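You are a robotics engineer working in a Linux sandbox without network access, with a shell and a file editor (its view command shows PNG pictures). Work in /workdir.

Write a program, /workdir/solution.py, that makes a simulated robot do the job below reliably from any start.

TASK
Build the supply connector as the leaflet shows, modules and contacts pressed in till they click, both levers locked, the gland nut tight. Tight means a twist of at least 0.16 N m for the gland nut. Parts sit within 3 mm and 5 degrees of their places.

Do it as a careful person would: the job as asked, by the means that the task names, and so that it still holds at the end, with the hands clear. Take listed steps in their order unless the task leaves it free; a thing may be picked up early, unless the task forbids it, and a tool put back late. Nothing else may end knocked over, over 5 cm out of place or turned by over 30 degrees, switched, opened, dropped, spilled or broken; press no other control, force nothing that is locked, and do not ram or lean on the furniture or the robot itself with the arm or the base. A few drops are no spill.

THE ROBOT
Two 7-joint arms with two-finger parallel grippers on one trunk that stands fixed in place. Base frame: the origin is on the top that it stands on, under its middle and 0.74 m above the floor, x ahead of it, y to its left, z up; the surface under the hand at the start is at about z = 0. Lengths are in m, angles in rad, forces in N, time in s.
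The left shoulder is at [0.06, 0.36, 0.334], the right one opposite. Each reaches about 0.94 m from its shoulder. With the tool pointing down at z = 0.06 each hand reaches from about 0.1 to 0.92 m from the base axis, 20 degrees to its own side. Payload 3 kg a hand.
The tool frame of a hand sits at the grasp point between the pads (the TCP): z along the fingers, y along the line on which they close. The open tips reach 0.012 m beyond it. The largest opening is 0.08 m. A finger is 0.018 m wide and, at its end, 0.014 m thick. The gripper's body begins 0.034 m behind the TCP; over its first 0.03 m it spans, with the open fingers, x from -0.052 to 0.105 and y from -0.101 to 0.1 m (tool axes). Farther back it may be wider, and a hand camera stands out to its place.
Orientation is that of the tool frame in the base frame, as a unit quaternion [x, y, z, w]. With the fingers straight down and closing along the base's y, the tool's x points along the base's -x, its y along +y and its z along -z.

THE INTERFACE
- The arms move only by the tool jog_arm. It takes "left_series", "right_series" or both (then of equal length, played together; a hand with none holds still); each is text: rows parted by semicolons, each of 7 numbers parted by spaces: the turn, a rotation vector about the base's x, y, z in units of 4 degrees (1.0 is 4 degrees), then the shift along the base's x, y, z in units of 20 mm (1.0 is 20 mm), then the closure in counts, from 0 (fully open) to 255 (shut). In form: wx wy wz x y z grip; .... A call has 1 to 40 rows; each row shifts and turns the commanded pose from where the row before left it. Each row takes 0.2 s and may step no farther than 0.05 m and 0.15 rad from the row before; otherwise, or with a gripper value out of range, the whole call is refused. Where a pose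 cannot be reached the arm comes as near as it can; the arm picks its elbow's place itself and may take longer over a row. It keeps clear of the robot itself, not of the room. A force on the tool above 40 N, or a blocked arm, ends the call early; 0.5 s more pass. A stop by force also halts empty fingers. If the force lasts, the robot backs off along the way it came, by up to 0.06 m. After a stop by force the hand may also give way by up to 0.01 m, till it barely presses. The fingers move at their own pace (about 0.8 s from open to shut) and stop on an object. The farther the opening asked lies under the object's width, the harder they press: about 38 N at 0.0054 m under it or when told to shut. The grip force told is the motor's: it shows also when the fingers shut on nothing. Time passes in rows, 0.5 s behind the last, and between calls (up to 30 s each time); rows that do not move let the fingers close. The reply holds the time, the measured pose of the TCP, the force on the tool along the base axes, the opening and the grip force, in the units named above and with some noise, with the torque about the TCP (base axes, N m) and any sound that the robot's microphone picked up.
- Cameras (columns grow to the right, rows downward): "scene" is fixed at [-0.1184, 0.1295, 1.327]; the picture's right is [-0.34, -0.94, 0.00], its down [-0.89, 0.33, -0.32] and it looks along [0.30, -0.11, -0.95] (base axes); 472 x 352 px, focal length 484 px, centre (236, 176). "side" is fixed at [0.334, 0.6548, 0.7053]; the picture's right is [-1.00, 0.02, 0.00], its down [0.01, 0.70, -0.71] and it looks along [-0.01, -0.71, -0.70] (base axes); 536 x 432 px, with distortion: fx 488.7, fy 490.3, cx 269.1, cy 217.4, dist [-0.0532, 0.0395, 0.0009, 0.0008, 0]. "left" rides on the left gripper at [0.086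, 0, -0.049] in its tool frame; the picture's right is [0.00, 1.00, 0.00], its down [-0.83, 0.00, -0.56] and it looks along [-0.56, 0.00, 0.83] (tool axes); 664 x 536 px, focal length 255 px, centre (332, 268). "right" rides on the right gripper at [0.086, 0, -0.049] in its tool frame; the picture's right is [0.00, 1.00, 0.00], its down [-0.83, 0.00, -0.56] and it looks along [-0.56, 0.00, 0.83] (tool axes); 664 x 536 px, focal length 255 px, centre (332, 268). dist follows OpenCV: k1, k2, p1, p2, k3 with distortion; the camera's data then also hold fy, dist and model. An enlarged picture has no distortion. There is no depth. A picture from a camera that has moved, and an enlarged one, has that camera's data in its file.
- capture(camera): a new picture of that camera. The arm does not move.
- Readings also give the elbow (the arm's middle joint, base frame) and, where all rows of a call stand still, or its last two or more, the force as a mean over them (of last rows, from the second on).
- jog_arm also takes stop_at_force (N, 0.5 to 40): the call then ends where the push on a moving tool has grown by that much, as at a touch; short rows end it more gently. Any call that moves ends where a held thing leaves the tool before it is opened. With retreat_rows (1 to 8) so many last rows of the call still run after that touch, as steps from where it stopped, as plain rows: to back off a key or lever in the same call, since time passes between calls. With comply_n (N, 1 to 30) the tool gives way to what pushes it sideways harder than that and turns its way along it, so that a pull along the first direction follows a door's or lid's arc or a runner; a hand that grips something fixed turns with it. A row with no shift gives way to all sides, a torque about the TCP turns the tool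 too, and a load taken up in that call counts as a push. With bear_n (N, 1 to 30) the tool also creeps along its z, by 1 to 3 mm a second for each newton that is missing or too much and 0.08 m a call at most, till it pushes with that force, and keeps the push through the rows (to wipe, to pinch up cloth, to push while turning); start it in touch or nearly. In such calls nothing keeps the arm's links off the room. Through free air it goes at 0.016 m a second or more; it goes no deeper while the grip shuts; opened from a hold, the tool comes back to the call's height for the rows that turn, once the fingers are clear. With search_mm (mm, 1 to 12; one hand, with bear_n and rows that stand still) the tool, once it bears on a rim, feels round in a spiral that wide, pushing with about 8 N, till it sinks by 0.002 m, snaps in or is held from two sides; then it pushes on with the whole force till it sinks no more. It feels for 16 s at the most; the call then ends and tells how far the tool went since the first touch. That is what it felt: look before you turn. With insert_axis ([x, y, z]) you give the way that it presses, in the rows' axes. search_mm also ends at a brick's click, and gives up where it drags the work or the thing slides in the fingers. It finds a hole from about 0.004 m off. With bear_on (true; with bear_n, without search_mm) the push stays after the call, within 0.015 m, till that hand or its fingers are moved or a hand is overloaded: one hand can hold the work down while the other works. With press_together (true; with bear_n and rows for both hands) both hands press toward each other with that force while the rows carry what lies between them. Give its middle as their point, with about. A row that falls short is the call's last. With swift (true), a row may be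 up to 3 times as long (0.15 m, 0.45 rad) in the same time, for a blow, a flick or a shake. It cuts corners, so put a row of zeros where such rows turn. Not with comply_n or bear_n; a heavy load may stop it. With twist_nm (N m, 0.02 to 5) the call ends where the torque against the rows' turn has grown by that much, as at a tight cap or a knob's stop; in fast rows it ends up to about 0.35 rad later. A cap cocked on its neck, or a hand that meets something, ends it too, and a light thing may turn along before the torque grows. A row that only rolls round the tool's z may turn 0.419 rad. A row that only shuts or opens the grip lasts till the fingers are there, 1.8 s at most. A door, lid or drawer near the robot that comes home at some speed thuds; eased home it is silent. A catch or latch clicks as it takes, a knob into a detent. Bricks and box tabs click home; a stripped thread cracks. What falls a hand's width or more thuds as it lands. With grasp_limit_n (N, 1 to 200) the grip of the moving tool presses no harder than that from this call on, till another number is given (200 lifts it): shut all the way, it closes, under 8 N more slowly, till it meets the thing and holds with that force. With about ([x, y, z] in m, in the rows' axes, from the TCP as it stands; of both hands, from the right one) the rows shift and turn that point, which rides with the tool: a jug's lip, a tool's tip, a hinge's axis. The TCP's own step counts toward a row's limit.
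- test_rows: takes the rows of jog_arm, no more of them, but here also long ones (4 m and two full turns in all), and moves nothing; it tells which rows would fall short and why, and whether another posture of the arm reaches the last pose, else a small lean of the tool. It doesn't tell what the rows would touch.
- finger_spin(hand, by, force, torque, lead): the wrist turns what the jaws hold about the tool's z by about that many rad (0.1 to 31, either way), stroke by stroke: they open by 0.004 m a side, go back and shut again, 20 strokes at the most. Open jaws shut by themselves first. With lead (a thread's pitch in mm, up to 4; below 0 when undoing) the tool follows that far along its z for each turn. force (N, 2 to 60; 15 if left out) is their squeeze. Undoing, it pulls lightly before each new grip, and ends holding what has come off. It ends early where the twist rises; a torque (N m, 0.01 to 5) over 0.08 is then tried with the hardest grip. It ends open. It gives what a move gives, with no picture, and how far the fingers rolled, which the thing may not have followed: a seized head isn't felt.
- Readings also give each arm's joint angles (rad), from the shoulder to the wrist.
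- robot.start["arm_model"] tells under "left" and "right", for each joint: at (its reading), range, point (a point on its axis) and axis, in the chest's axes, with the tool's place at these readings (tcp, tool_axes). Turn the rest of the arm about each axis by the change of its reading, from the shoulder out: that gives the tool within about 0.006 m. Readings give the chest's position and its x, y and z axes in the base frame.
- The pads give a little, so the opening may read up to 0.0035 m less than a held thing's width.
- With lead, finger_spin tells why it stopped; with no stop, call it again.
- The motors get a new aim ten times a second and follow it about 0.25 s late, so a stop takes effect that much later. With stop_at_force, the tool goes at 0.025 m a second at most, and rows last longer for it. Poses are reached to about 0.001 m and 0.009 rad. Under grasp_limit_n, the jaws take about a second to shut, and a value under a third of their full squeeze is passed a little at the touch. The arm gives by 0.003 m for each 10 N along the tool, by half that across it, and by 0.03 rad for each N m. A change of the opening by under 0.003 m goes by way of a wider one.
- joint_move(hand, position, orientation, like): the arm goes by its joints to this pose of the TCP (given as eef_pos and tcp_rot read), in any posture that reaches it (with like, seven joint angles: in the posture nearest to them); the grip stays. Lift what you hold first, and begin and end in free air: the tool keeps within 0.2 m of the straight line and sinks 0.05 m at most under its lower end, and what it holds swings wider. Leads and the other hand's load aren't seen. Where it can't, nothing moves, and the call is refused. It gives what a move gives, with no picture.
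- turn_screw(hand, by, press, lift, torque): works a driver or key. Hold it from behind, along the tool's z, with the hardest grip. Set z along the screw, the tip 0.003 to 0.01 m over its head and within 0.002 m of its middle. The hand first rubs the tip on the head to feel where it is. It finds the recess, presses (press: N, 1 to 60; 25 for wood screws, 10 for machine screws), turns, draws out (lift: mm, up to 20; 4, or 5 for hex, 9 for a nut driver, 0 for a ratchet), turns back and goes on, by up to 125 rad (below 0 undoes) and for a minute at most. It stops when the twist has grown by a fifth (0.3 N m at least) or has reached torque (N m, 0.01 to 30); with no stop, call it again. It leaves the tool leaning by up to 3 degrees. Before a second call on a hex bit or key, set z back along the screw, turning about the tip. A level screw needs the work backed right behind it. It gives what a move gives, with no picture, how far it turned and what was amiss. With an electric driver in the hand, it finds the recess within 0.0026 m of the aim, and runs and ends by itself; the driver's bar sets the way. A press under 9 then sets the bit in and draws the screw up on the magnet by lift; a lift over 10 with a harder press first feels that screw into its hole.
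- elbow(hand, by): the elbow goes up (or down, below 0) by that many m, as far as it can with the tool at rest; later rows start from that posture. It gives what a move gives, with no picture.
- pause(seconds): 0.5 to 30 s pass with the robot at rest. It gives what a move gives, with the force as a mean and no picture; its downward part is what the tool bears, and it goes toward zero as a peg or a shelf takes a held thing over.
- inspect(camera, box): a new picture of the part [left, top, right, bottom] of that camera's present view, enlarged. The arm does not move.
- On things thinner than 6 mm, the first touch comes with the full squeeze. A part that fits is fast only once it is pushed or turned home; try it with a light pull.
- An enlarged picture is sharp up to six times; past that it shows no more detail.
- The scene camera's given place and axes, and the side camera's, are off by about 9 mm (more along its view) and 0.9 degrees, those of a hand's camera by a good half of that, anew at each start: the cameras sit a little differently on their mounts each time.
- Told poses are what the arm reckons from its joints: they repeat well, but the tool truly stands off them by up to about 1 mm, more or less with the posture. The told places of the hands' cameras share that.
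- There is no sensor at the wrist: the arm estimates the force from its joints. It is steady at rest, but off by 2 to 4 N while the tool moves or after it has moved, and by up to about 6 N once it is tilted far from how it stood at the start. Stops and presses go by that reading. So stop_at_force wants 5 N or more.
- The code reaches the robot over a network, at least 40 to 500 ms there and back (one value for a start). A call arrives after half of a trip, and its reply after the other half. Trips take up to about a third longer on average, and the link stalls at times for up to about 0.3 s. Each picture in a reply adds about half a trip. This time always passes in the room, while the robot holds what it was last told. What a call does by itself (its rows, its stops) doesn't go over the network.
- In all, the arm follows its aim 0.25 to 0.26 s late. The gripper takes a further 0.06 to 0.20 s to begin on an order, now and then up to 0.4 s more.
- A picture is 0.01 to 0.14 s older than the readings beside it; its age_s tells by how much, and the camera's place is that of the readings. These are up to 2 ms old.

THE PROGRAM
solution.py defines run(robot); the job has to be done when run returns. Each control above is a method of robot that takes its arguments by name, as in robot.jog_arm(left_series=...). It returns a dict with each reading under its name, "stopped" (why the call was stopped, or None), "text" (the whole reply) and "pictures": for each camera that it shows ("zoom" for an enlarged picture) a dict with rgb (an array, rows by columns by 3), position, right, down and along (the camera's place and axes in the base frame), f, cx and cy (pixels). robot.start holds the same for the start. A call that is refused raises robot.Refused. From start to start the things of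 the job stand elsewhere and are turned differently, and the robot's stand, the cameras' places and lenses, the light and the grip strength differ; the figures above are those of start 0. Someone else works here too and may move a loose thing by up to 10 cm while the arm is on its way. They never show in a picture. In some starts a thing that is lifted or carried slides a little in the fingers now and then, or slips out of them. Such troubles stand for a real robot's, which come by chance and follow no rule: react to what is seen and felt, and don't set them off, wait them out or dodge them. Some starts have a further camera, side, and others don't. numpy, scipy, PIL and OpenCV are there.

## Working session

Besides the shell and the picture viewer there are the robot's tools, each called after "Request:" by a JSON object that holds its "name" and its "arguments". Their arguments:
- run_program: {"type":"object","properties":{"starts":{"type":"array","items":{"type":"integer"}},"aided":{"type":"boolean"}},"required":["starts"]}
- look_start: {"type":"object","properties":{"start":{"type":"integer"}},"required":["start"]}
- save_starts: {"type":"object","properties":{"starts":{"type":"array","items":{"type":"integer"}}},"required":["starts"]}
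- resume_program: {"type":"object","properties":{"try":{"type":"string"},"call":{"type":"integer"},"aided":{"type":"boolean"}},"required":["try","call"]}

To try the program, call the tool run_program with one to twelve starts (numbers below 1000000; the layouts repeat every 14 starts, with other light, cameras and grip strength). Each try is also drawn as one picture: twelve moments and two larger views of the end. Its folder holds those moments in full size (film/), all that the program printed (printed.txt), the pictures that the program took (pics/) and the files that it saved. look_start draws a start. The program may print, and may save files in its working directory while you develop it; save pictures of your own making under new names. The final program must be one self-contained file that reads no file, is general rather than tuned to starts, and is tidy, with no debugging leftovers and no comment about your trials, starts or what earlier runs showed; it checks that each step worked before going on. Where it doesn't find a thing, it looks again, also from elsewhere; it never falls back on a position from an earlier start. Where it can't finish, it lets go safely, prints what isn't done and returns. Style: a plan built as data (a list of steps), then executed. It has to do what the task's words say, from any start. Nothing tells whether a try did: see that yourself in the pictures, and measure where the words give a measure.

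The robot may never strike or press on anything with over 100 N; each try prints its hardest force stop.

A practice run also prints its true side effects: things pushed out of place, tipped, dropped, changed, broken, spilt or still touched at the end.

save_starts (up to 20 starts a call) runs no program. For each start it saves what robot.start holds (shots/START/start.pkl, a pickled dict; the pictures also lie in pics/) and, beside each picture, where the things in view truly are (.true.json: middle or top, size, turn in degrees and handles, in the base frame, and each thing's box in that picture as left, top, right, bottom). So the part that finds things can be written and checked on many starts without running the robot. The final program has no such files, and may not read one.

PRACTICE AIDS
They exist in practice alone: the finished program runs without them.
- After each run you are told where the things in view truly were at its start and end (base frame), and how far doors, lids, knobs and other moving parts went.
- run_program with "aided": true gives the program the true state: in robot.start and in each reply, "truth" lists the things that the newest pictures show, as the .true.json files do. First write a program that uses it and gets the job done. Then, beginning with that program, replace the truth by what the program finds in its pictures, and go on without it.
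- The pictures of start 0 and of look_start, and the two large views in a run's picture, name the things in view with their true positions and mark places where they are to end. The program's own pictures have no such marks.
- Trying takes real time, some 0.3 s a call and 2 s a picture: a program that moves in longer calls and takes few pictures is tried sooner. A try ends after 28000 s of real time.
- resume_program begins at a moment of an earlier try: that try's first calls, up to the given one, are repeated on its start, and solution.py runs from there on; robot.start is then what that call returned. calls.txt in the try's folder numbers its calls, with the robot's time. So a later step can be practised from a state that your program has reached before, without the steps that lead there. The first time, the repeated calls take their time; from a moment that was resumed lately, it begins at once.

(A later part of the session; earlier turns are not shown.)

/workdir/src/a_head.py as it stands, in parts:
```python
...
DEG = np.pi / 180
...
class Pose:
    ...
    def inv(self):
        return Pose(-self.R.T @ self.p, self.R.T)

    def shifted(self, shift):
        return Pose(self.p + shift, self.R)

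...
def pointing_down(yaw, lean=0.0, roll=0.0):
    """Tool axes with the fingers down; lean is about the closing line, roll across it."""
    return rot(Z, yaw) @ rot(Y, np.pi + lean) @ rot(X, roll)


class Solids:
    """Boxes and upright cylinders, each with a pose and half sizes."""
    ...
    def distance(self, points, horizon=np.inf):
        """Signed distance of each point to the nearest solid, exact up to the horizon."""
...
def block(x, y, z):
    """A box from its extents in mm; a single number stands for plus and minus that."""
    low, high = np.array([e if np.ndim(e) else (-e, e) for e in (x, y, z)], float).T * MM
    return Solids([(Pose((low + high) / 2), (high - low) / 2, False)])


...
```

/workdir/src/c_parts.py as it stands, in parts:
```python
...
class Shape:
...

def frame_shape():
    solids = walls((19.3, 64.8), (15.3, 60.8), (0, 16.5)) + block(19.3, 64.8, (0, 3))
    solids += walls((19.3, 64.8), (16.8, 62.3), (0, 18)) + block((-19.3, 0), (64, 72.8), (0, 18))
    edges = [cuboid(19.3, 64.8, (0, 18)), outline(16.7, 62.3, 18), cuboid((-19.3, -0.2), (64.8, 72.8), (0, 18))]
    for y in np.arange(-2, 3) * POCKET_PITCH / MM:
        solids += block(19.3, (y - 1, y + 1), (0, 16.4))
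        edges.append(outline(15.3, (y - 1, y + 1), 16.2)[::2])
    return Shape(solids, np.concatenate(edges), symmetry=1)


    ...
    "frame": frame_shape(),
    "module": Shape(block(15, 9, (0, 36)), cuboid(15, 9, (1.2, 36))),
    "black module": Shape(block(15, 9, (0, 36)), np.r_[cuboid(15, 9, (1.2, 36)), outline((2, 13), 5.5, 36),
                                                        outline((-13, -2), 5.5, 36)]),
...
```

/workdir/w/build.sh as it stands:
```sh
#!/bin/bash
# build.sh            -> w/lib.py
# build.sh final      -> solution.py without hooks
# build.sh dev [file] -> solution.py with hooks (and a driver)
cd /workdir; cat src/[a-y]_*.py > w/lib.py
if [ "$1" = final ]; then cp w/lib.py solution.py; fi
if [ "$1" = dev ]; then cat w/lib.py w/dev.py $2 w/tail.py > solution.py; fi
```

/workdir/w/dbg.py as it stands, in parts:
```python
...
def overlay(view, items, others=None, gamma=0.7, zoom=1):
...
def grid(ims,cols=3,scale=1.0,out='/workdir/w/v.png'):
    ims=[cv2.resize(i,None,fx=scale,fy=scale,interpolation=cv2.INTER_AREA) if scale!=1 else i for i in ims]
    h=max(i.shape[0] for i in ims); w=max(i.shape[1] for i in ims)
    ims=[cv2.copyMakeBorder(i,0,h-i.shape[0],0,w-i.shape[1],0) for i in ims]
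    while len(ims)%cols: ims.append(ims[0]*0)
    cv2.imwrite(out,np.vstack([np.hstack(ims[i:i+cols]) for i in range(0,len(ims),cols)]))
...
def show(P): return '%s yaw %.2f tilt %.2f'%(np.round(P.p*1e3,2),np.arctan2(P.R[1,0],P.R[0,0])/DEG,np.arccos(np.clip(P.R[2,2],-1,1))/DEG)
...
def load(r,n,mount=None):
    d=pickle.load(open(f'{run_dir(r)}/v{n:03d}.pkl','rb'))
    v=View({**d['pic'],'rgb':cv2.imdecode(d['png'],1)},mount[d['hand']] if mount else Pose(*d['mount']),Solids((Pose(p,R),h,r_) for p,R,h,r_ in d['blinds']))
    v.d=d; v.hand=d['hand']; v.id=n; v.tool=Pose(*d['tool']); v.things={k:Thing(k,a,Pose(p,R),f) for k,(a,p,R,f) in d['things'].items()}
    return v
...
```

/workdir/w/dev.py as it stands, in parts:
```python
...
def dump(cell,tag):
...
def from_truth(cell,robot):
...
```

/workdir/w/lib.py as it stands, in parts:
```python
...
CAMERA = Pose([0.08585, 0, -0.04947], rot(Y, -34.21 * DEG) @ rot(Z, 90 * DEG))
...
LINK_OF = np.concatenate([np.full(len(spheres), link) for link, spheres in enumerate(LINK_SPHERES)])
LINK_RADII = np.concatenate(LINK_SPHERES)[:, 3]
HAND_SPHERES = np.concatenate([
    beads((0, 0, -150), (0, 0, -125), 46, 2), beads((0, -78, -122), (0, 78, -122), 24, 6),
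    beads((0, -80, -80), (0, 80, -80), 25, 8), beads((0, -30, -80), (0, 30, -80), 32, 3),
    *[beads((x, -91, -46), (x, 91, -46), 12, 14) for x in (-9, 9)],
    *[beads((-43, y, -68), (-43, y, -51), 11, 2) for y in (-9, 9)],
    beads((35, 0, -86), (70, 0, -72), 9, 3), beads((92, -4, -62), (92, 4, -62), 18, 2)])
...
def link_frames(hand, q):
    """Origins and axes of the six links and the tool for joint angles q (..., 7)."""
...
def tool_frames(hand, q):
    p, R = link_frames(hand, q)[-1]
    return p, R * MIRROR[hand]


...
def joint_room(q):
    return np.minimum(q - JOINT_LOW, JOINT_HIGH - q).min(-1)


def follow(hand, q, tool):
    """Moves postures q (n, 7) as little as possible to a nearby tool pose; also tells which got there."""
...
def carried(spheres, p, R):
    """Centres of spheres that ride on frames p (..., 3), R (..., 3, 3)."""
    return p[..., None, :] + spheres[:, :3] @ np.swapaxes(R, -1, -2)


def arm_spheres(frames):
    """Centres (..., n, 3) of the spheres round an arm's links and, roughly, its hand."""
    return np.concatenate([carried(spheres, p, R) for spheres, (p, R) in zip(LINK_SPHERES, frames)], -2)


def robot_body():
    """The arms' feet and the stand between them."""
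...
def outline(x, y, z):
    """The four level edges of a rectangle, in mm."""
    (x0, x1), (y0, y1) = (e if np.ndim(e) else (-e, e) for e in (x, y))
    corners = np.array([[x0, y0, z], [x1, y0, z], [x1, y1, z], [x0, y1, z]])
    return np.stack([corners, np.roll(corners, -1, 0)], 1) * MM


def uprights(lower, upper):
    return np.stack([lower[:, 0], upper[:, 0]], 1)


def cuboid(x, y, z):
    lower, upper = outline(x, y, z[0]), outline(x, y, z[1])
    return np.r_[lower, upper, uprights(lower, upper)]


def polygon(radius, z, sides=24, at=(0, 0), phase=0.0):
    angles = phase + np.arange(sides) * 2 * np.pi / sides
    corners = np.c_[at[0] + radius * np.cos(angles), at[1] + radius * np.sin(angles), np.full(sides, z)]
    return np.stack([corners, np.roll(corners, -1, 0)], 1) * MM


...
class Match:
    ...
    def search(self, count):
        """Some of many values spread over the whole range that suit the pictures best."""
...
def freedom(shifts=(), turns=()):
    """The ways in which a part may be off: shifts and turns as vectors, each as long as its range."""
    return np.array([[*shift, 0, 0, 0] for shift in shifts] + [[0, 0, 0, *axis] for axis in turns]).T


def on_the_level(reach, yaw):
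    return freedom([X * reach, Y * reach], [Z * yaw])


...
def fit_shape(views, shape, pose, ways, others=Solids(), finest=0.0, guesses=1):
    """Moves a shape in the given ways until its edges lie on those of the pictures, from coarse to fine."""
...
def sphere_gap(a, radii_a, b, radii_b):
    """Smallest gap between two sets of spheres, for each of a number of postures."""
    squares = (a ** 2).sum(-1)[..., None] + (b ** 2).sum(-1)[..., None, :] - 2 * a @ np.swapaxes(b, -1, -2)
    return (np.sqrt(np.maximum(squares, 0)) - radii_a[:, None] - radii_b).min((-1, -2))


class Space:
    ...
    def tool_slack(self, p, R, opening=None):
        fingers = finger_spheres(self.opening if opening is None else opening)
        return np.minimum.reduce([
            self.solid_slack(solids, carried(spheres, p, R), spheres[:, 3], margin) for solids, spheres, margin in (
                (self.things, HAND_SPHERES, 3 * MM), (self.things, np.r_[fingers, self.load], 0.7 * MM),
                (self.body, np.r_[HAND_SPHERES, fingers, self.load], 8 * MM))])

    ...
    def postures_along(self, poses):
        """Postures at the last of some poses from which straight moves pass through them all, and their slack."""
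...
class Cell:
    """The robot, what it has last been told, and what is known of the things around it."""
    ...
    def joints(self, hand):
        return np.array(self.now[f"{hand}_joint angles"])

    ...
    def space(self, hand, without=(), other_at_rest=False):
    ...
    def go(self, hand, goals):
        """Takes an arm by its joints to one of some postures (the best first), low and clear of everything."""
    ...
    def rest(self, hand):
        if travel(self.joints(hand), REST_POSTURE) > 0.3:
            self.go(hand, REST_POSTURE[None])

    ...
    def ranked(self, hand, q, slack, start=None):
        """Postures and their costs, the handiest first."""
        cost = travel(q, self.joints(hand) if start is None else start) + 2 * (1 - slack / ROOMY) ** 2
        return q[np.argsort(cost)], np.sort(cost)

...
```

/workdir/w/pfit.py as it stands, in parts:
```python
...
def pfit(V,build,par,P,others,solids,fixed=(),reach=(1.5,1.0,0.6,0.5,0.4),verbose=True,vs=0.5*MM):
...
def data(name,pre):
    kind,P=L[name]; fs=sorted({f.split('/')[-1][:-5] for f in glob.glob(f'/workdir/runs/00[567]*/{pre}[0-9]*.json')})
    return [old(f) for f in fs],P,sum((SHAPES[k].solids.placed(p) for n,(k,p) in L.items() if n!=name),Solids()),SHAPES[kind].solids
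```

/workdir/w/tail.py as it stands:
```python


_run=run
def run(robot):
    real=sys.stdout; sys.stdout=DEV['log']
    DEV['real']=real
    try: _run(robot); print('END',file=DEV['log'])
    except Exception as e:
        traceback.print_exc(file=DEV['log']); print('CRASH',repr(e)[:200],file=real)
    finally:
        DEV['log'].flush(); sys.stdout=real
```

View /workdir/w/v.png

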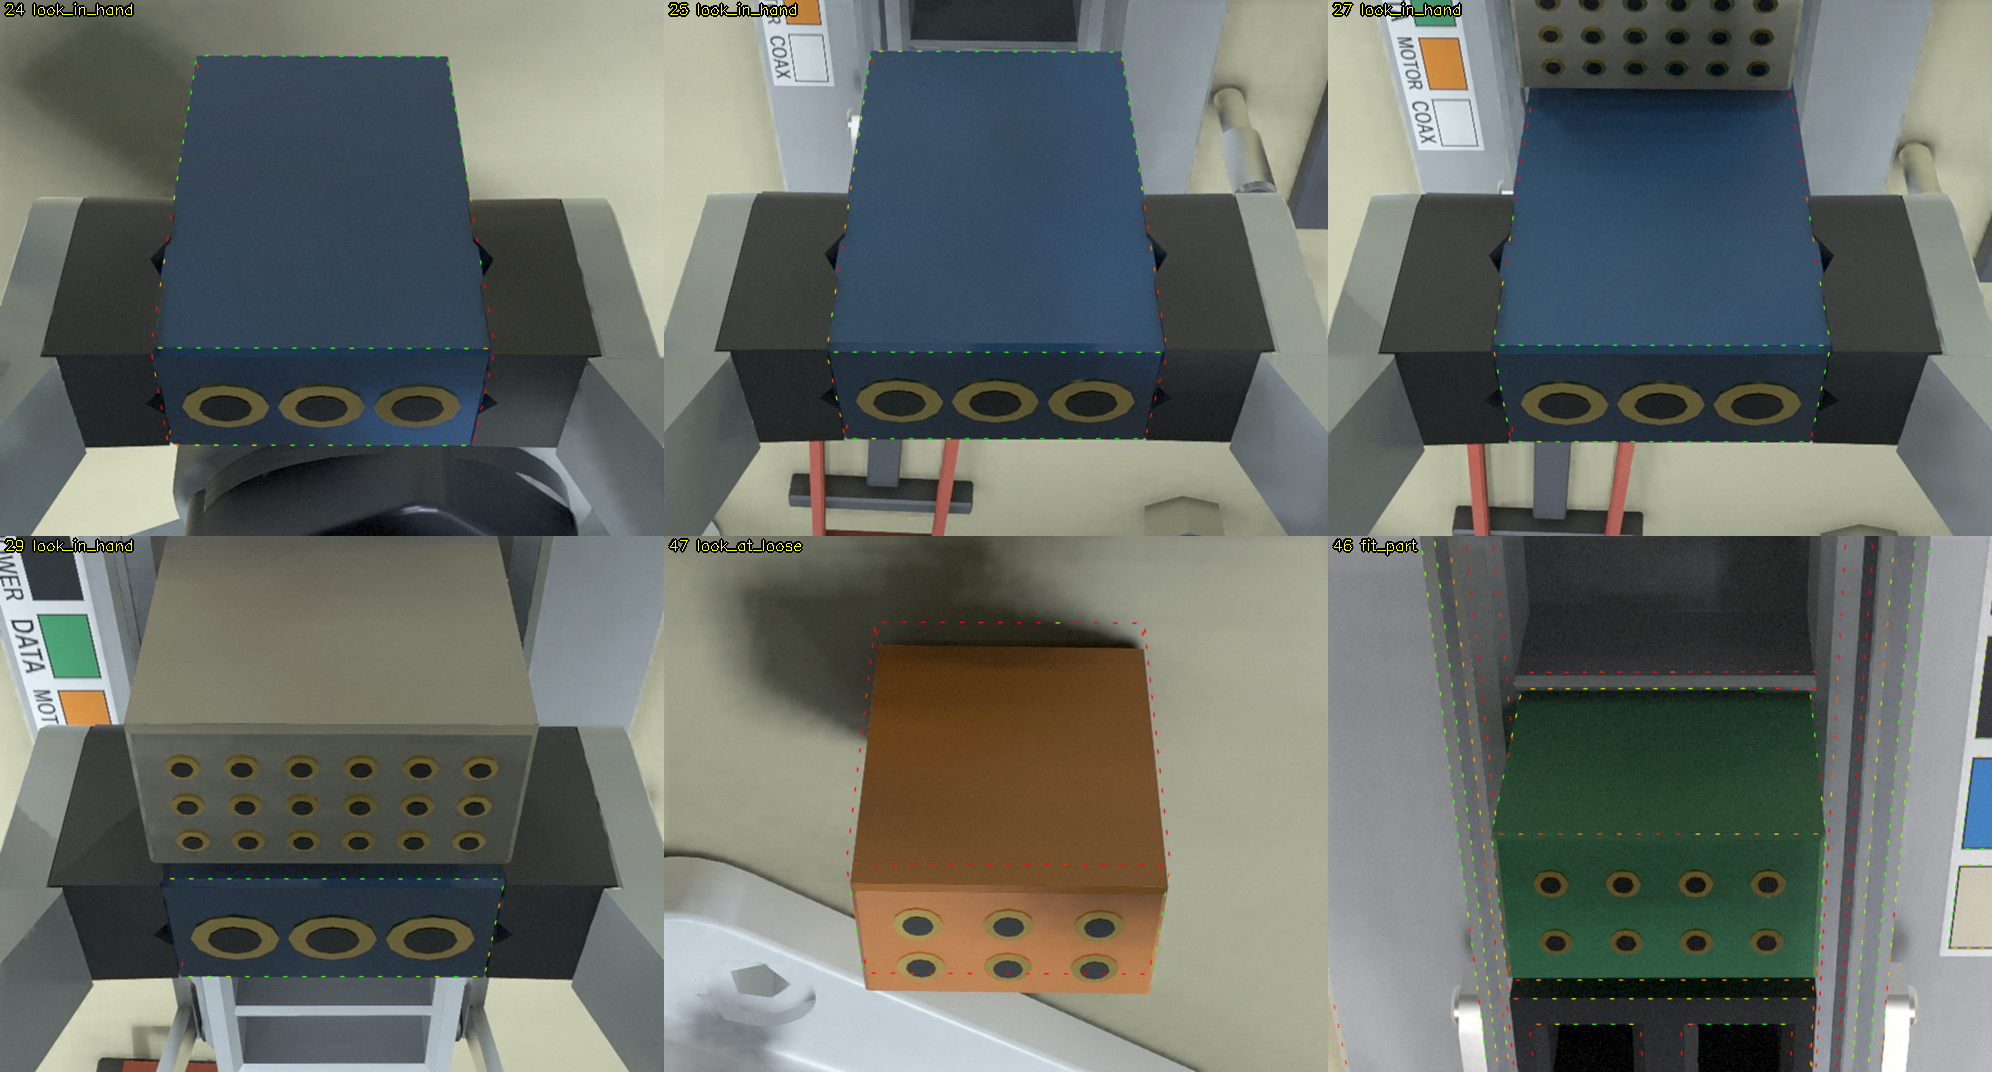

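```bash
cd /workdir/w; cat > t14.py <<'EOF'
from dbg import *
v=load('020',47); t=v.things['orange module']
print(show(v.told*CAMERA.inv()), v.d['pic'], show(t.pose), [x for x in v.d['truth'] if 'orange' in x['name']])
for ways in (on_the_level(.006,.2),freedom(np.eye(3)*.006,[Z*.2])):
    f=fit_shape([v],t.shape,t.pose,ways,guesses=3); print(show(f.pose),f.share)
from pfit import *
def mod(a,b,h,z0,c): 
    return np.concatenate([outline(a,b-c,z)[1::2] for z in (z0,h-c)]+[outline(a-c,b,z)[::2] for z in (z0,h-c)]+[outline(a-c,b-c,h)]+[uprights(outline(x,y,z0),outline(x,y,h-c)) for x,y in ((a,b-c),(a-c,b))]),()
ims=[]
for c in ('beige','white','green'):
    V,P,o,s=data(c+' module',c); S,Ps=pfit(V,mod,dict(a=15,b=9,h=36,z0=1,c=.8),P,o,block(14.5,8.5,(0,35.5)),('h',))
    ims+=[overlay(V[i],[(S,Ps[i])],o) for i in (0,1)]
grid(ims,3)
EOF
python t14.py
```

```text
[ 38.78 219.21  84.47] yaw -62.95 tilt 165.10 {'position': array([0.0821, 0.1339, 0.1102]), 'right': array([-0.8911, -0.4538, -0.0042]), 'down': array([-0.2999,  0.5819,  0.756 ]), 'along': array([-0.3406,  0.6749, -0.6546]), 'f': 1188.2, 'cx': 350.6, 'cy': 298.3, 'age_s': 0.05} [ 39. 220.   0.] yaw 27.00 tilt 0.00 [{'name': 'orange motor module', 'centre': [0.039, 0.22, 0.018], 'size': [0.018, 0.03, 0.036], 'yaw': -63.0, 'tilt': 0, 'foot_top_z': [0.0, 0.036]}]
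[ 37.47 222.98   0.  ] yaw 26.24 tilt 0.00 0.7172612249930966
[ 37.47 222.98  -0.  ] yaw 26.24 tilt 0.00 0.7163736678093677
a=15.03(0.05) b=9.00(0.04) z0=0.33(0.18) c=-0.01(0.04) | share 0.69 mean view shift [ 0.   -0.    0.19] sd [0.25 0.37 0.15]
a=15.11(0.05) b=9.06(0.05) z0=1.21(0.20) c=-0.00(0.05) | share 0.75 mean view shift [-0.    0.    0.07] sd [0.2  0.16 0.27]
a=15.10(0.05) b=9.09(0.04) z0=0.60(0.38) c=0.00(0.04) | share 0.89 mean view shift [0. 0. 0.] sd [0.1  0.13 0.01]
```

View /workdir/w/v.png

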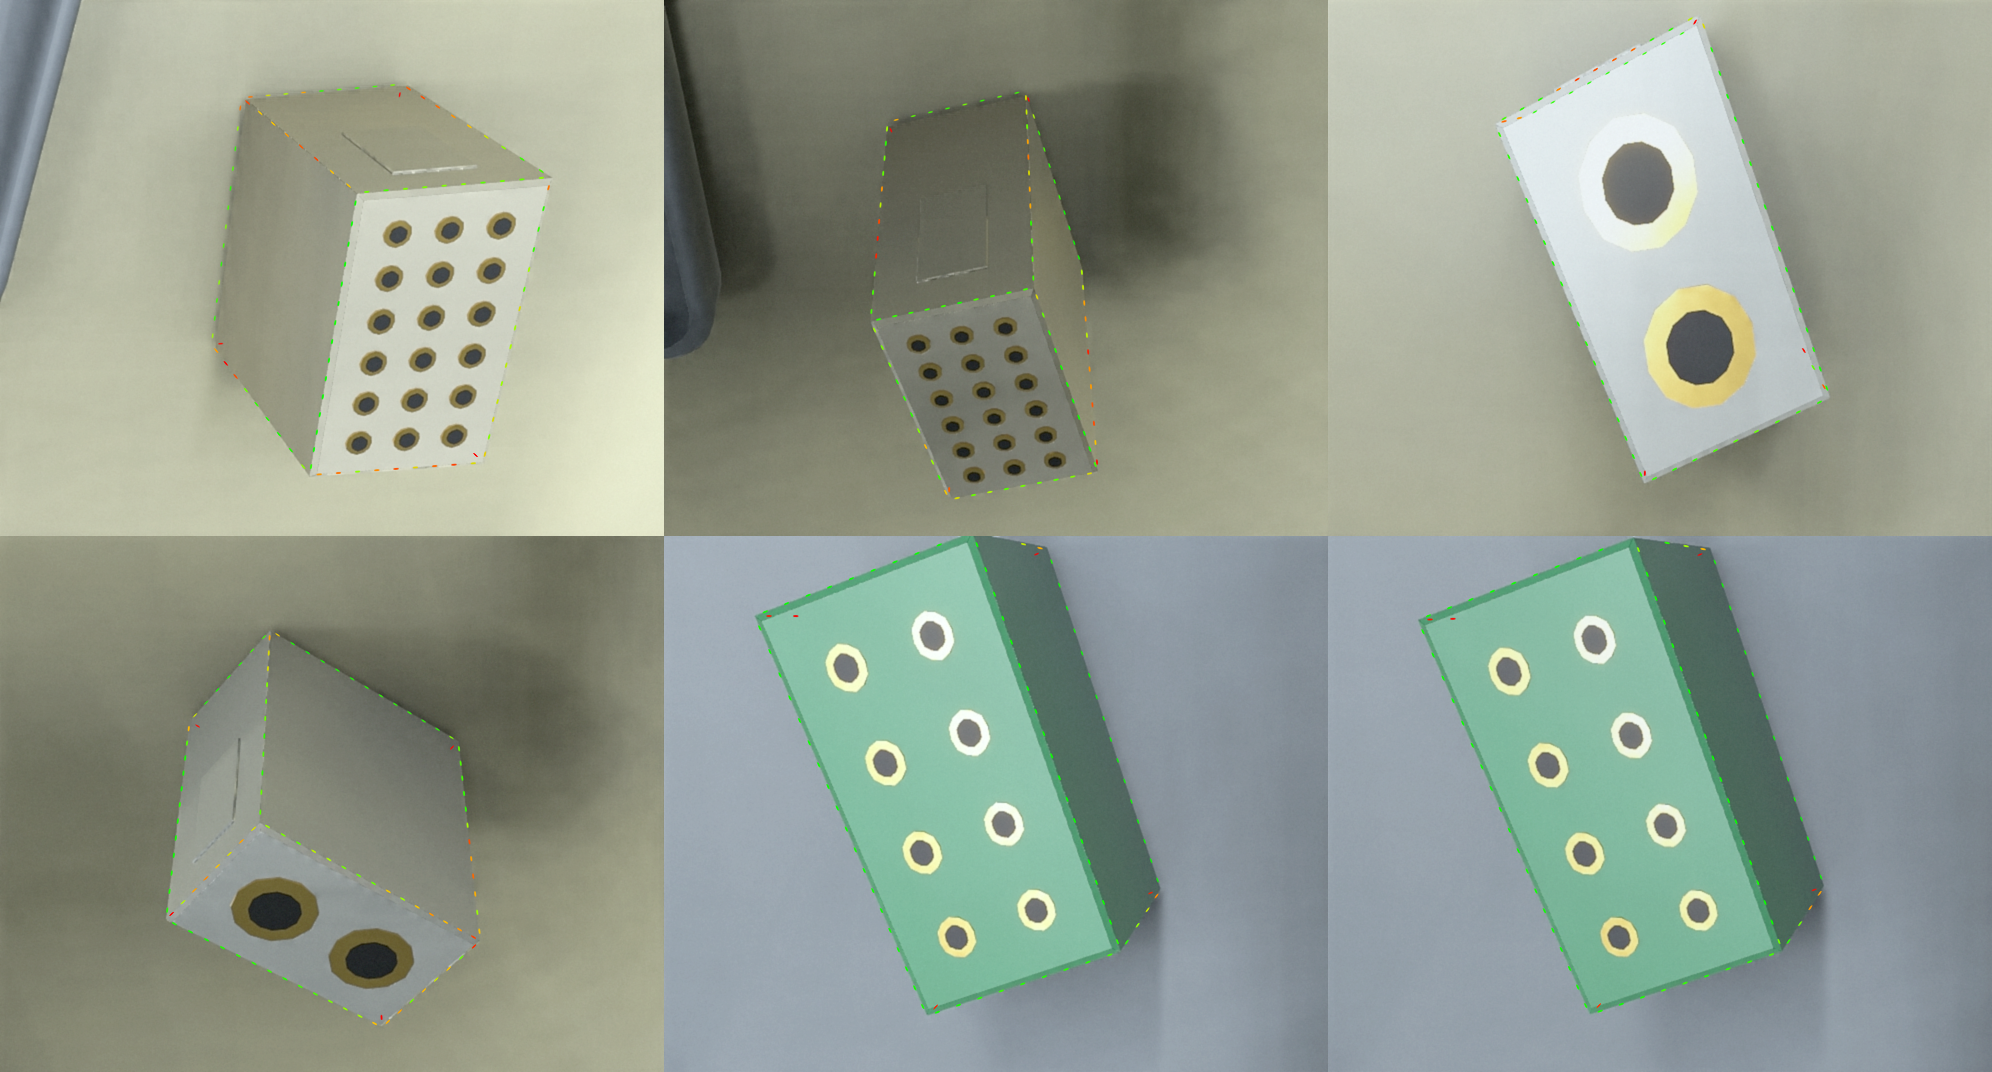

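```bash
cd /workdir/w; cat > t14.py <<'EOF'
from pfit import *
q=np.array([-0.796, -0.258, 2.135, 2.889, -2.491, -0.457, -0.41])
P=Pose(*tool_frames('left',q)); q2,_=follow('left',q[None],Pose([.038,.2218,.0719],P.R)); 
for qq in (q,q2[0]):
    fr=link_frames('left',qq); c=arm_spheres(fr); b=robot_body()
    d=b.distance(c)-LINK_RADII; print([round(d[LINK_OF==k].min()*1e3) for k in range(7)], 'hand',round((b.distance(carried(HAND_SPHERES,*tool_frames('left',qq)))-HAND_SPHERES[:,3]).min()*1e3),
      [[round(sphere_gap(c[LINK_OF==i],LINK_RADII[LINK_OF==i],c[LINK_OF==j],LINK_RADII[LINK_OF==j])*1e3) for j in (4,5,6)] for i in (0,1,2)])
def mod(nx,ny):
    def f(h1,z0,c,px,py,r,zr):
        return np.concatenate([cuboid(15,9,(z0,h1)),outline(15-c,9-c,36)]+[polygon(r,zr,12,((i-(nx-1)/2)*px,(j-(ny-1)/2)*py)) for i in range(nx) for j in range(ny)]),()
    return f
ims=[]
for c,nx,ny,px,py,r in (('beige',6,3,4.4,4.8,.9),('white',2,1,14,0,2.9),('green',4,2,6.5,8,1.1),('blue',3,1,9,0,2.4),('orange',3,2,8.6,8,1.5)):
    if c in('blue','orange'):
        V=[load('020',n) for n in ((23,30) if c=='blue' else (47,))]; t=V[0].things[c+' module']; P=t.pose; o=Solids(); V=V[:1]
    else: V,P,o,s=data(c+' module',c)
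    S,Ps=pfit(V,mod(nx,ny),dict(h1=35.4,z0=.6,c=.6,px=px,py=py,r=r,zr=36.1),P,o,block(15,9,(0,35.4)),('zr',)+(('py',) if ny==1 else ()))
    ims+=[overlay(V[0],[(S,Ps[0])],o)]
grid(ims,3)
EOF
python t14.py
```

```text
[-58, 129, 152, 130, 131, 121, 38] hand 43 [[136, 99, 41], [39, 46, 67], [70, 159, 235]]
[-58, 129, 138, 126, 130, 110, 33] hand 41 [[118, 92, 39], [28, 53, 80], [70, 160, 241]]
h1=35.61(0.09) z0=-0.17(0.19) c=-0.08(0.06) px=4.41(0.03) py=4.84(0.06) r=1.28(0.04) | share 0.62 mean view shift [ 0.   -0.    0.46] sd [0.29 0.38 0.11]
h1=36.03(0.10) z0=1.24(0.20) c=-0.05(0.05) px=13.37(0.20) r=2.94(0.08) | share 0.70 mean view shift [ 0.   -0.    0.33] sd [0.11 0.11 0.24]
h1=34.28(0.18) z0=-1.48(0.38) c=0.20(0.04) px=6.69(0.06) py=8.01(0.12) r=1.27(0.05) | share 0.79 mean view shift [-0.   -0.    0.24] sd [0.11 0.15 0.02]
h1=35.27(0.15) z0=0.74(0.29) c=0.29(0.10) px=8.84(0.18) r=2.38(0.11) | share 0.76 mean view shift [-0.    0.   -0.01] sd [0. 0. 0.]
h1=35.43(0.13) z0=0.88(0.25) c=0.32(0.11) px=8.89(0.19) py=7.23(0.32) r=1.48(0.13) | share 0.68 mean view shift [ 0.   -0.    0.58] sd [0. 0. 0.]
```

View /workdir/w/v.png

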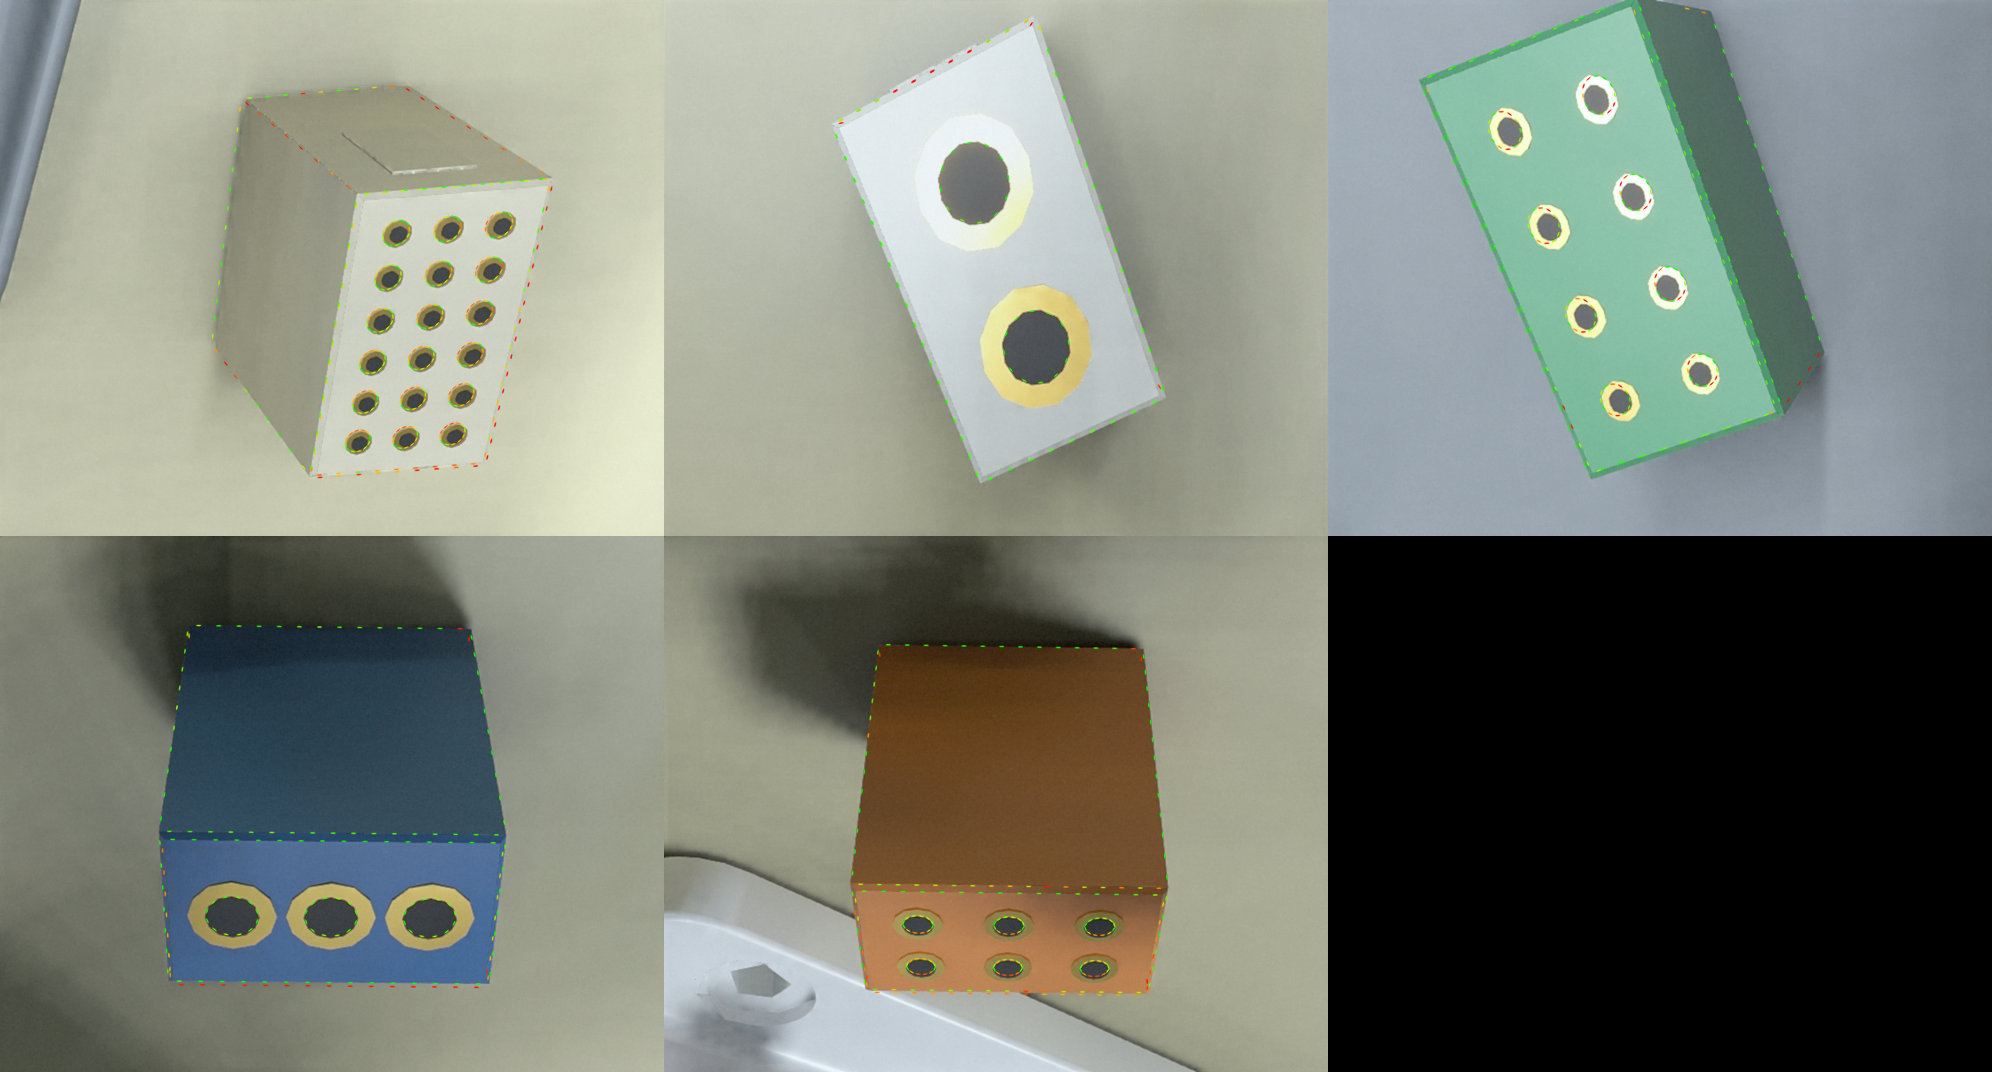

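```bash
cd /workdir && python - <<'EOF'
p='src/c_parts.py'; s=open(p).read()
s=s.replace('''def frame_shape():''','''def module_shape(columns=0, rows=0, bore=0.0):
    edges = [cuboid(15, 9, (0.7, 35.4)), outline(14.4, 8.4, 36)]
    for column, row in product(range(columns), range(rows)):
        edges.append(polygon(bore, 36.1, 8, (26.6 * ((column + 0.5) / columns - 0.5), 14.6 * ((row + 0.5) / rows - 0.5))))
    return Shape(block(15, 9, (0, 35.4)) + block(14.4, 8.4, (0, 36)), np.concatenate(edges))


def frame_shape():''')
s=s.replace('''    "module": Shape(block(15, 9, (0, 36)), cuboid(15, 9, (1.2, 36))),
''','''    "module": module_shape(),
    "beige module": module_shape(6, 3, 0.9),
    "blue module": module_shape(3, 1, 2.5),
    "green module": module_shape(4, 2, 1.15),
    "orange module": module_shape(3, 2, 1.55),
    "white module": module_shape(2, 1, 3.05),
''')
s=s.replace("cuboid(15, 9, (1.2, 36))","cuboid(15, 9, (1, 36))")
open(p,'w').write(s)
EOF
cat > w/e4.py <<'EOF'

def run(robot):
    import re
    cell=Cell(robot); from_truth(cell,robot); body=robot_body(); out=[]
    cell.rest('left')
    for h,pts in [('right',[((.06,.15),(0,.2)),((.06,.18),(0,-.18)),((.25,.30),(-.19,.06)),((.06,-.17),(0,-.19)),((.06,-.17),(-.03,.17)),((.27,-.36),(-.2,0)),((.2,0),(-.2,0))])]:
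      for p,d in pts:
        for yaw,lean in ((0,0),(90,0),(-90,0),(180,0),(45,0),(-45,0),(0,-25),(0,20)):
            P=Pose([*p,.065],pointing_down(yaw*DEG,lean*DEG))
            q,_=cell.ranked(h,*cell.space(h).postures_along([P]))
            if not len(q) or cell.space(h).tool_slack(P.p,P.R)<0: continue
            try: cell.go(h,q)
            except Trouble as e: print('W',e); continue
            d_=np.array([*d,0])/40
            r=robot.test_rows(right_series=';'.join(['0 0 0 %f %f 0 100'%tuple(d_[:2]/.02)]*40))
            m=re.search(r'row (\d+)',r['text'])
            if not m: print('W',p,d,yaw,lean,'ok'); continue
            n=int(m.group(1)); qq=cell.joints(h)[None]
            for i in range(n): qq,_=follow(h,qq,P.shifted(d_*(i+1)))
            qq=qq[0]; c=arm_spheres(link_frames(h,qq)); dd=body.distance(c)-LINK_RADII; T=tool_frames(h,qq)
            print('W',p,d,yaw,lean,'n',n,np.round(T[0]*1e3),'links',[round(dd[LINK_OF==k].min()*1e3) for k in range(2,7)],'hand',round((body.distance(carried(HAND_SPHERES,*T))-HAND_SPHERES[:,3]).min()*1e3),
               [round(sphere_gap(c[LINK_OF==i],LINK_RADII[LINK_OF==i],c[LINK_OF>3],LINK_RADII[LINK_OF>3])*1e3) for i in (0,1)],'room %.2f'%joint_room(qq),re.findall(r'row \d+: ([^;]*)',r['text'])[:1] or r['text'][:100])
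            out.append((h,qq,r['text']))
    pickle.dump(out,open('probe.pkl','wb'))
EOF
w/build.sh dev w/e4.py
```

```text
(no output)
```

Request:
{"name": "run_program", "arguments": {"starts": [0], "aided": true}}

```text
start 0: the program ran to its end; ended at 327 s after 147 calls; force stops 1, the hardest at 40 N; side effects: none; picture: runs/021_start0/film.png
truly, at the start (base frame, m): module frame middle [0.367, 0.086, 0.009], turned -79.0 degrees; red gasket middle [0.216, -0.255, 0.013], turned -95.0 degrees; connector hood middle [0.449, -0.334, 0.04], turned -97.0 degrees; blue gland plug middle [0.35, -0.139, 0.012], turned -155.0 degrees; beige signal module middle [0.371, 0.259, 0.018], turned 15.0 degrees; blue air module middle [0.131, -0.084, 0.018], turned -38.0 degrees; black power module middle [0.263, 0.19, 0.018], turned 6.0 degrees; green data module middle [0.234, 0.285, 0.022], turned 26.0 degrees; orange motor module middle [0.039, 0.22, 0.018], turned -63.0 degrees; white coax module middle [0.446, 0.172, 0.018], turned -126.0 degrees; power contact middle [0.323, -0.054, 0.017], turned 4.0 degrees; power contact middle [0.062, -0.139, 0.017], turned 33.0 degrees; gland nut middle [0.349, -0.339, 0.013], turned -115.0 degrees; connector leaflet middle [0.624, 0.056, 0.133], turned -77.0 degrees; contact rack middle [0.37, -0.065, 0.009], turned -90.0 degrees
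truly, at the end (base frame, m): module frame middle [0.367, 0.086, 0.009], turned -79.0 degrees; red gasket middle [0.216, -0.255, 0.013], turned -95.0 degrees; connector hood middle [0.449, -0.334, 0.04], turned -97.0 degrees; blue gland plug middle [0.35, -0.139, 0.012], turned -155.0 degrees; beige signal module middle [0.371, 0.259, 0.018], turned 15.0 degrees; blue air module middle [0.131, -0.084, 0.018], turned -38.0 degrees; black power module middle [0.263, 0.19, 0.018], turned 6.0 degrees; green data module middle [0.234, 0.285, 0.022], turned 26.0 degrees; orange motor module middle [0.039, 0.22, 0.018], turned -63.0 degrees; white coax module middle [0.446, 0.172, 0.018], turned -126.0 degrees; power contact middle [0.323, -0.054, 0.017], turned 4.0 degrees; power contact middle [0.062, -0.139, 0.017], turned 33.0 degrees; gland nut middle [0.349, -0.339, 0.013], turned -115.0 degrees; right locking lever middle [0.255, -0.083, 0.027], turned to 48.0 degrees (shut 0.0, open 48.0); left locking lever middle [0.255, 0.123, 0.027], turned to 48.0 degrees (shut 0.0, open 48.0); contact rack middle [0.37, -0.065, 0.009], turned -90.0 degrees
truly, parts that move: right locking lever turns from 0 (shut) to 48 (open) degrees: 48 at the start, 48 to 48 on the way, 48 at the end; left locking lever turns from 0 (shut) to 48 (open) degrees: 48 at the start, 48 to 48 on the way, 48 at the end
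```

```bash
cd /workdir; grep '^W\|Err\|Trace' runs/021_start0/calls.log | cut -c1-220
```

```text
W (0.06, 0.15) (0, 0.2) 90 0 n 6 [ 60. 180.  65.] links [221, 201, 33, 109, 43] hand 47 [289, 176] room 0.86 ['the arm would meet the other arm']
W the right arm cannot go there: it found no way there; nothing moved
W (0.06, 0.15) (0, 0.2) 180 0 n 2 [ 60. 160.  65.] links [235, 209, 26, 107, 31] hand 31 [275, 170] room 0.79 ["the arm would meet the robot's body"]
W (0.06, 0.15) (0, 0.2) 45 0 n 6 [ 60. 180.  65.] links [216, 196, 32, 109, 43] hand 39 [289, 176] room 0.72 ['the arm would meet the other arm']
W (0.06, 0.15) (0, 0.2) -45 0 n 6 [ 60. 180.  65.] links [242, 218, 38, 109, 43] hand 45 [288, 178] room 0.36 ['the arm would meet the other arm']
W the right arm was stopped: stopped (right hand): the force on the tool passed its limit at 40 N (the readings are from after the stop); the commanded pose is now the measured one
W (0.06, 0.15) (0, 0.2) 0 20 n 2 [ 60. 160.  65.] links [202, 185, 53, 102, 31] hand 31 [277, 165] room 0.69 ["the arm would meet the robot's body"]
W the right arm cannot go there: it found no way there; nothing moved
W the right arm cannot go there: it found no way there; nothing moved
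W the right arm cannot go there: it found no way there; nothing moved
W (0.25, 0.3) (-0.19, 0.06) 180 0 n 9 [207. 314.  65.] links [219, 261, 118, 91, 37] hand 40 [363, 223] room 0.74 ["the arm would meet the robot's body"]
W (0.25, 0.3) (-0.19, 0.06) 45 0 n 2 [241. 303.  65.] links [226, 273, 131, 117, 35] hand 38 [361, 222] room 0.78 ["the arm would meet the robot's body"]
W (0.25, 0.3) (-0.19, 0.06) 0 20 n 5 [226. 308.  65.] links [236, 292, 147, 149, 33] hand 35 [368, 226] room 0.67 ["the arm would meet the robot's body"]
W the right arm cannot go there: it found no way there; nothing moved
W the right arm cannot go there: it found no way there; nothing moved
W the right arm cannot go there: it found no way there; nothing moved
W the right arm cannot go there: it found no way there; nothing moved
W (0.06, -0.17) (0, -0.19) 45 0 n 4 [  60. -189.   65.] links [190, 147, 141, 103, 35] hand 39 [33, 77] room -0.01 ["the arm would meet the robot's body"]
W (0.06, -0.17) (0, -0.19) -45 0 n 3 [  60. -184.   65.] links [187, 154, 150, 106, 40] hand 36 [44, 87] room 0.15 ["the arm would meet the robot's body"]
W no free way for the right arm
W the right arm cannot go there: it found no way there; nothing moved
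W the right arm cannot go there: it found no way there; nothing moved
W the right arm cannot go there: it found no way there; nothing moved
W (0.06, -0.17) (-0.03, 0.17) -90 0 n 29 [ 38. -47.  65.] links [110, 56, 53, 21, -23] hand 0 [182, 146] room 0.18 ["the arm would meet the robot's body"]
W the right arm cannot go there: it found no way there; nothing moved
W the right arm cannot go there: it found no way there; nothing moved
W (0.06, -0.17) (-0.03, 0.17) -45 0 n 18 [ 46. -93.  65.] links [141, 86, 79, 44, -9] hand -8 [133, 130] room 0.02 ["the arm would meet the robot's body"]
W the right arm cannot go there: it found no way there; nothing moved
W the right arm cannot go there: it found no way there; nothing moved
W the right arm cannot go there: it found no way there; nothing moved
W (0.27, -0.36) (-0.2, 0) 90 0 n 2 [ 260. -360.   65.] links [317, 364, 178, 125, 33] hand 35 [34, 98] room 0.20 ["the arm would meet the robot's body"]
W (0.27, -0.36) (-0.2, 0) -90 0 n 3 [ 255. -360.   65.] links [323, 365, 195, 121, 28] hand 30 [32, 100] room -0.03 ["the arm would meet the robot's body"]
W (0.27, -0.36) (-0.2, 0) 180 0 n 12 [ 210. -360.   65.] links [315, 355, 142, 88, 30] hand 36 [27, 65] room 0.07 ["the arm would meet the robot's body"]
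W (0.27, -0.36) (-0.2, 0) 45 0 n 9 [ 225. -360.   65.] links [308, 353, 115, 98, 30] hand 37 [-10, 66] room 0.04 ["the arm would meet the robot's body"]
W (0.27, -0.36) (-0.2, 0) -45 0 n 9 [ 225. -360.   65.] links [311, 355, 128, 98, 30] hand 37 [13, 72] room 0.07 ["the arm would meet the robot's body"]
W (0.27, -0.36) (-0.2, 0) 0 20 n 7 [ 235. -360.   65.] links [5, 77, 169, 144, 29] hand 33 [31, 32] room -0.02 ["the arm would meet the robot's body"]
W (0.2, 0) (-0.2, 0) 0 0 n 16 [120.   0.  65.] links [157, 67, -28, 43, -4] hand 1 [203, 109] room 0.29 ["the arm would meet the robot's body"]
W (0.2, 0) (-0.2, 0) 90 0 n 17 [115.   0.  65.] links [160, 69, -33, 42, -13] hand -9 [195, 109] room 0.29 ["the arm would meet the robot's body"]
W (0.2, 0) (-0.2, 0) -90 0 n 9 [155.   0.  65.] links [142, 43, -3, 57, -9] hand -9 [221, 116] room 0.00 ["the arm would meet the robot's body"]
W (0.2, 0) (-0.2, 0) 180 0 n 23 [85.  0. 65.] links [174, 93, -25, 43, -8] hand -4 [193, 102] room 0.24 ["the arm would meet the robot's body"]
W (0.2, 0) (-0.2, 0) 45 0 n 23 [85.  0. 65.] links [175, 97, -21, 45, -13] hand -9 [190, 102] room 0.23 ["the arm would meet the robot's body"]
W (0.2, 0) (-0.2, 0) -45 0 n 16 [120.   0.  65.] links [168, 109, -11, 69, -2] hand -1 [192, 103] room 0.24 ["the arm would meet the robot's body"]
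W (0.2, 0) (-0.2, 0) 0 20 n 24 [80.  0. 65.] links [170, 112, 18, 63, -7] hand -3 [200, 114] room 0.19 ["the arm would meet the robot's body"]
```

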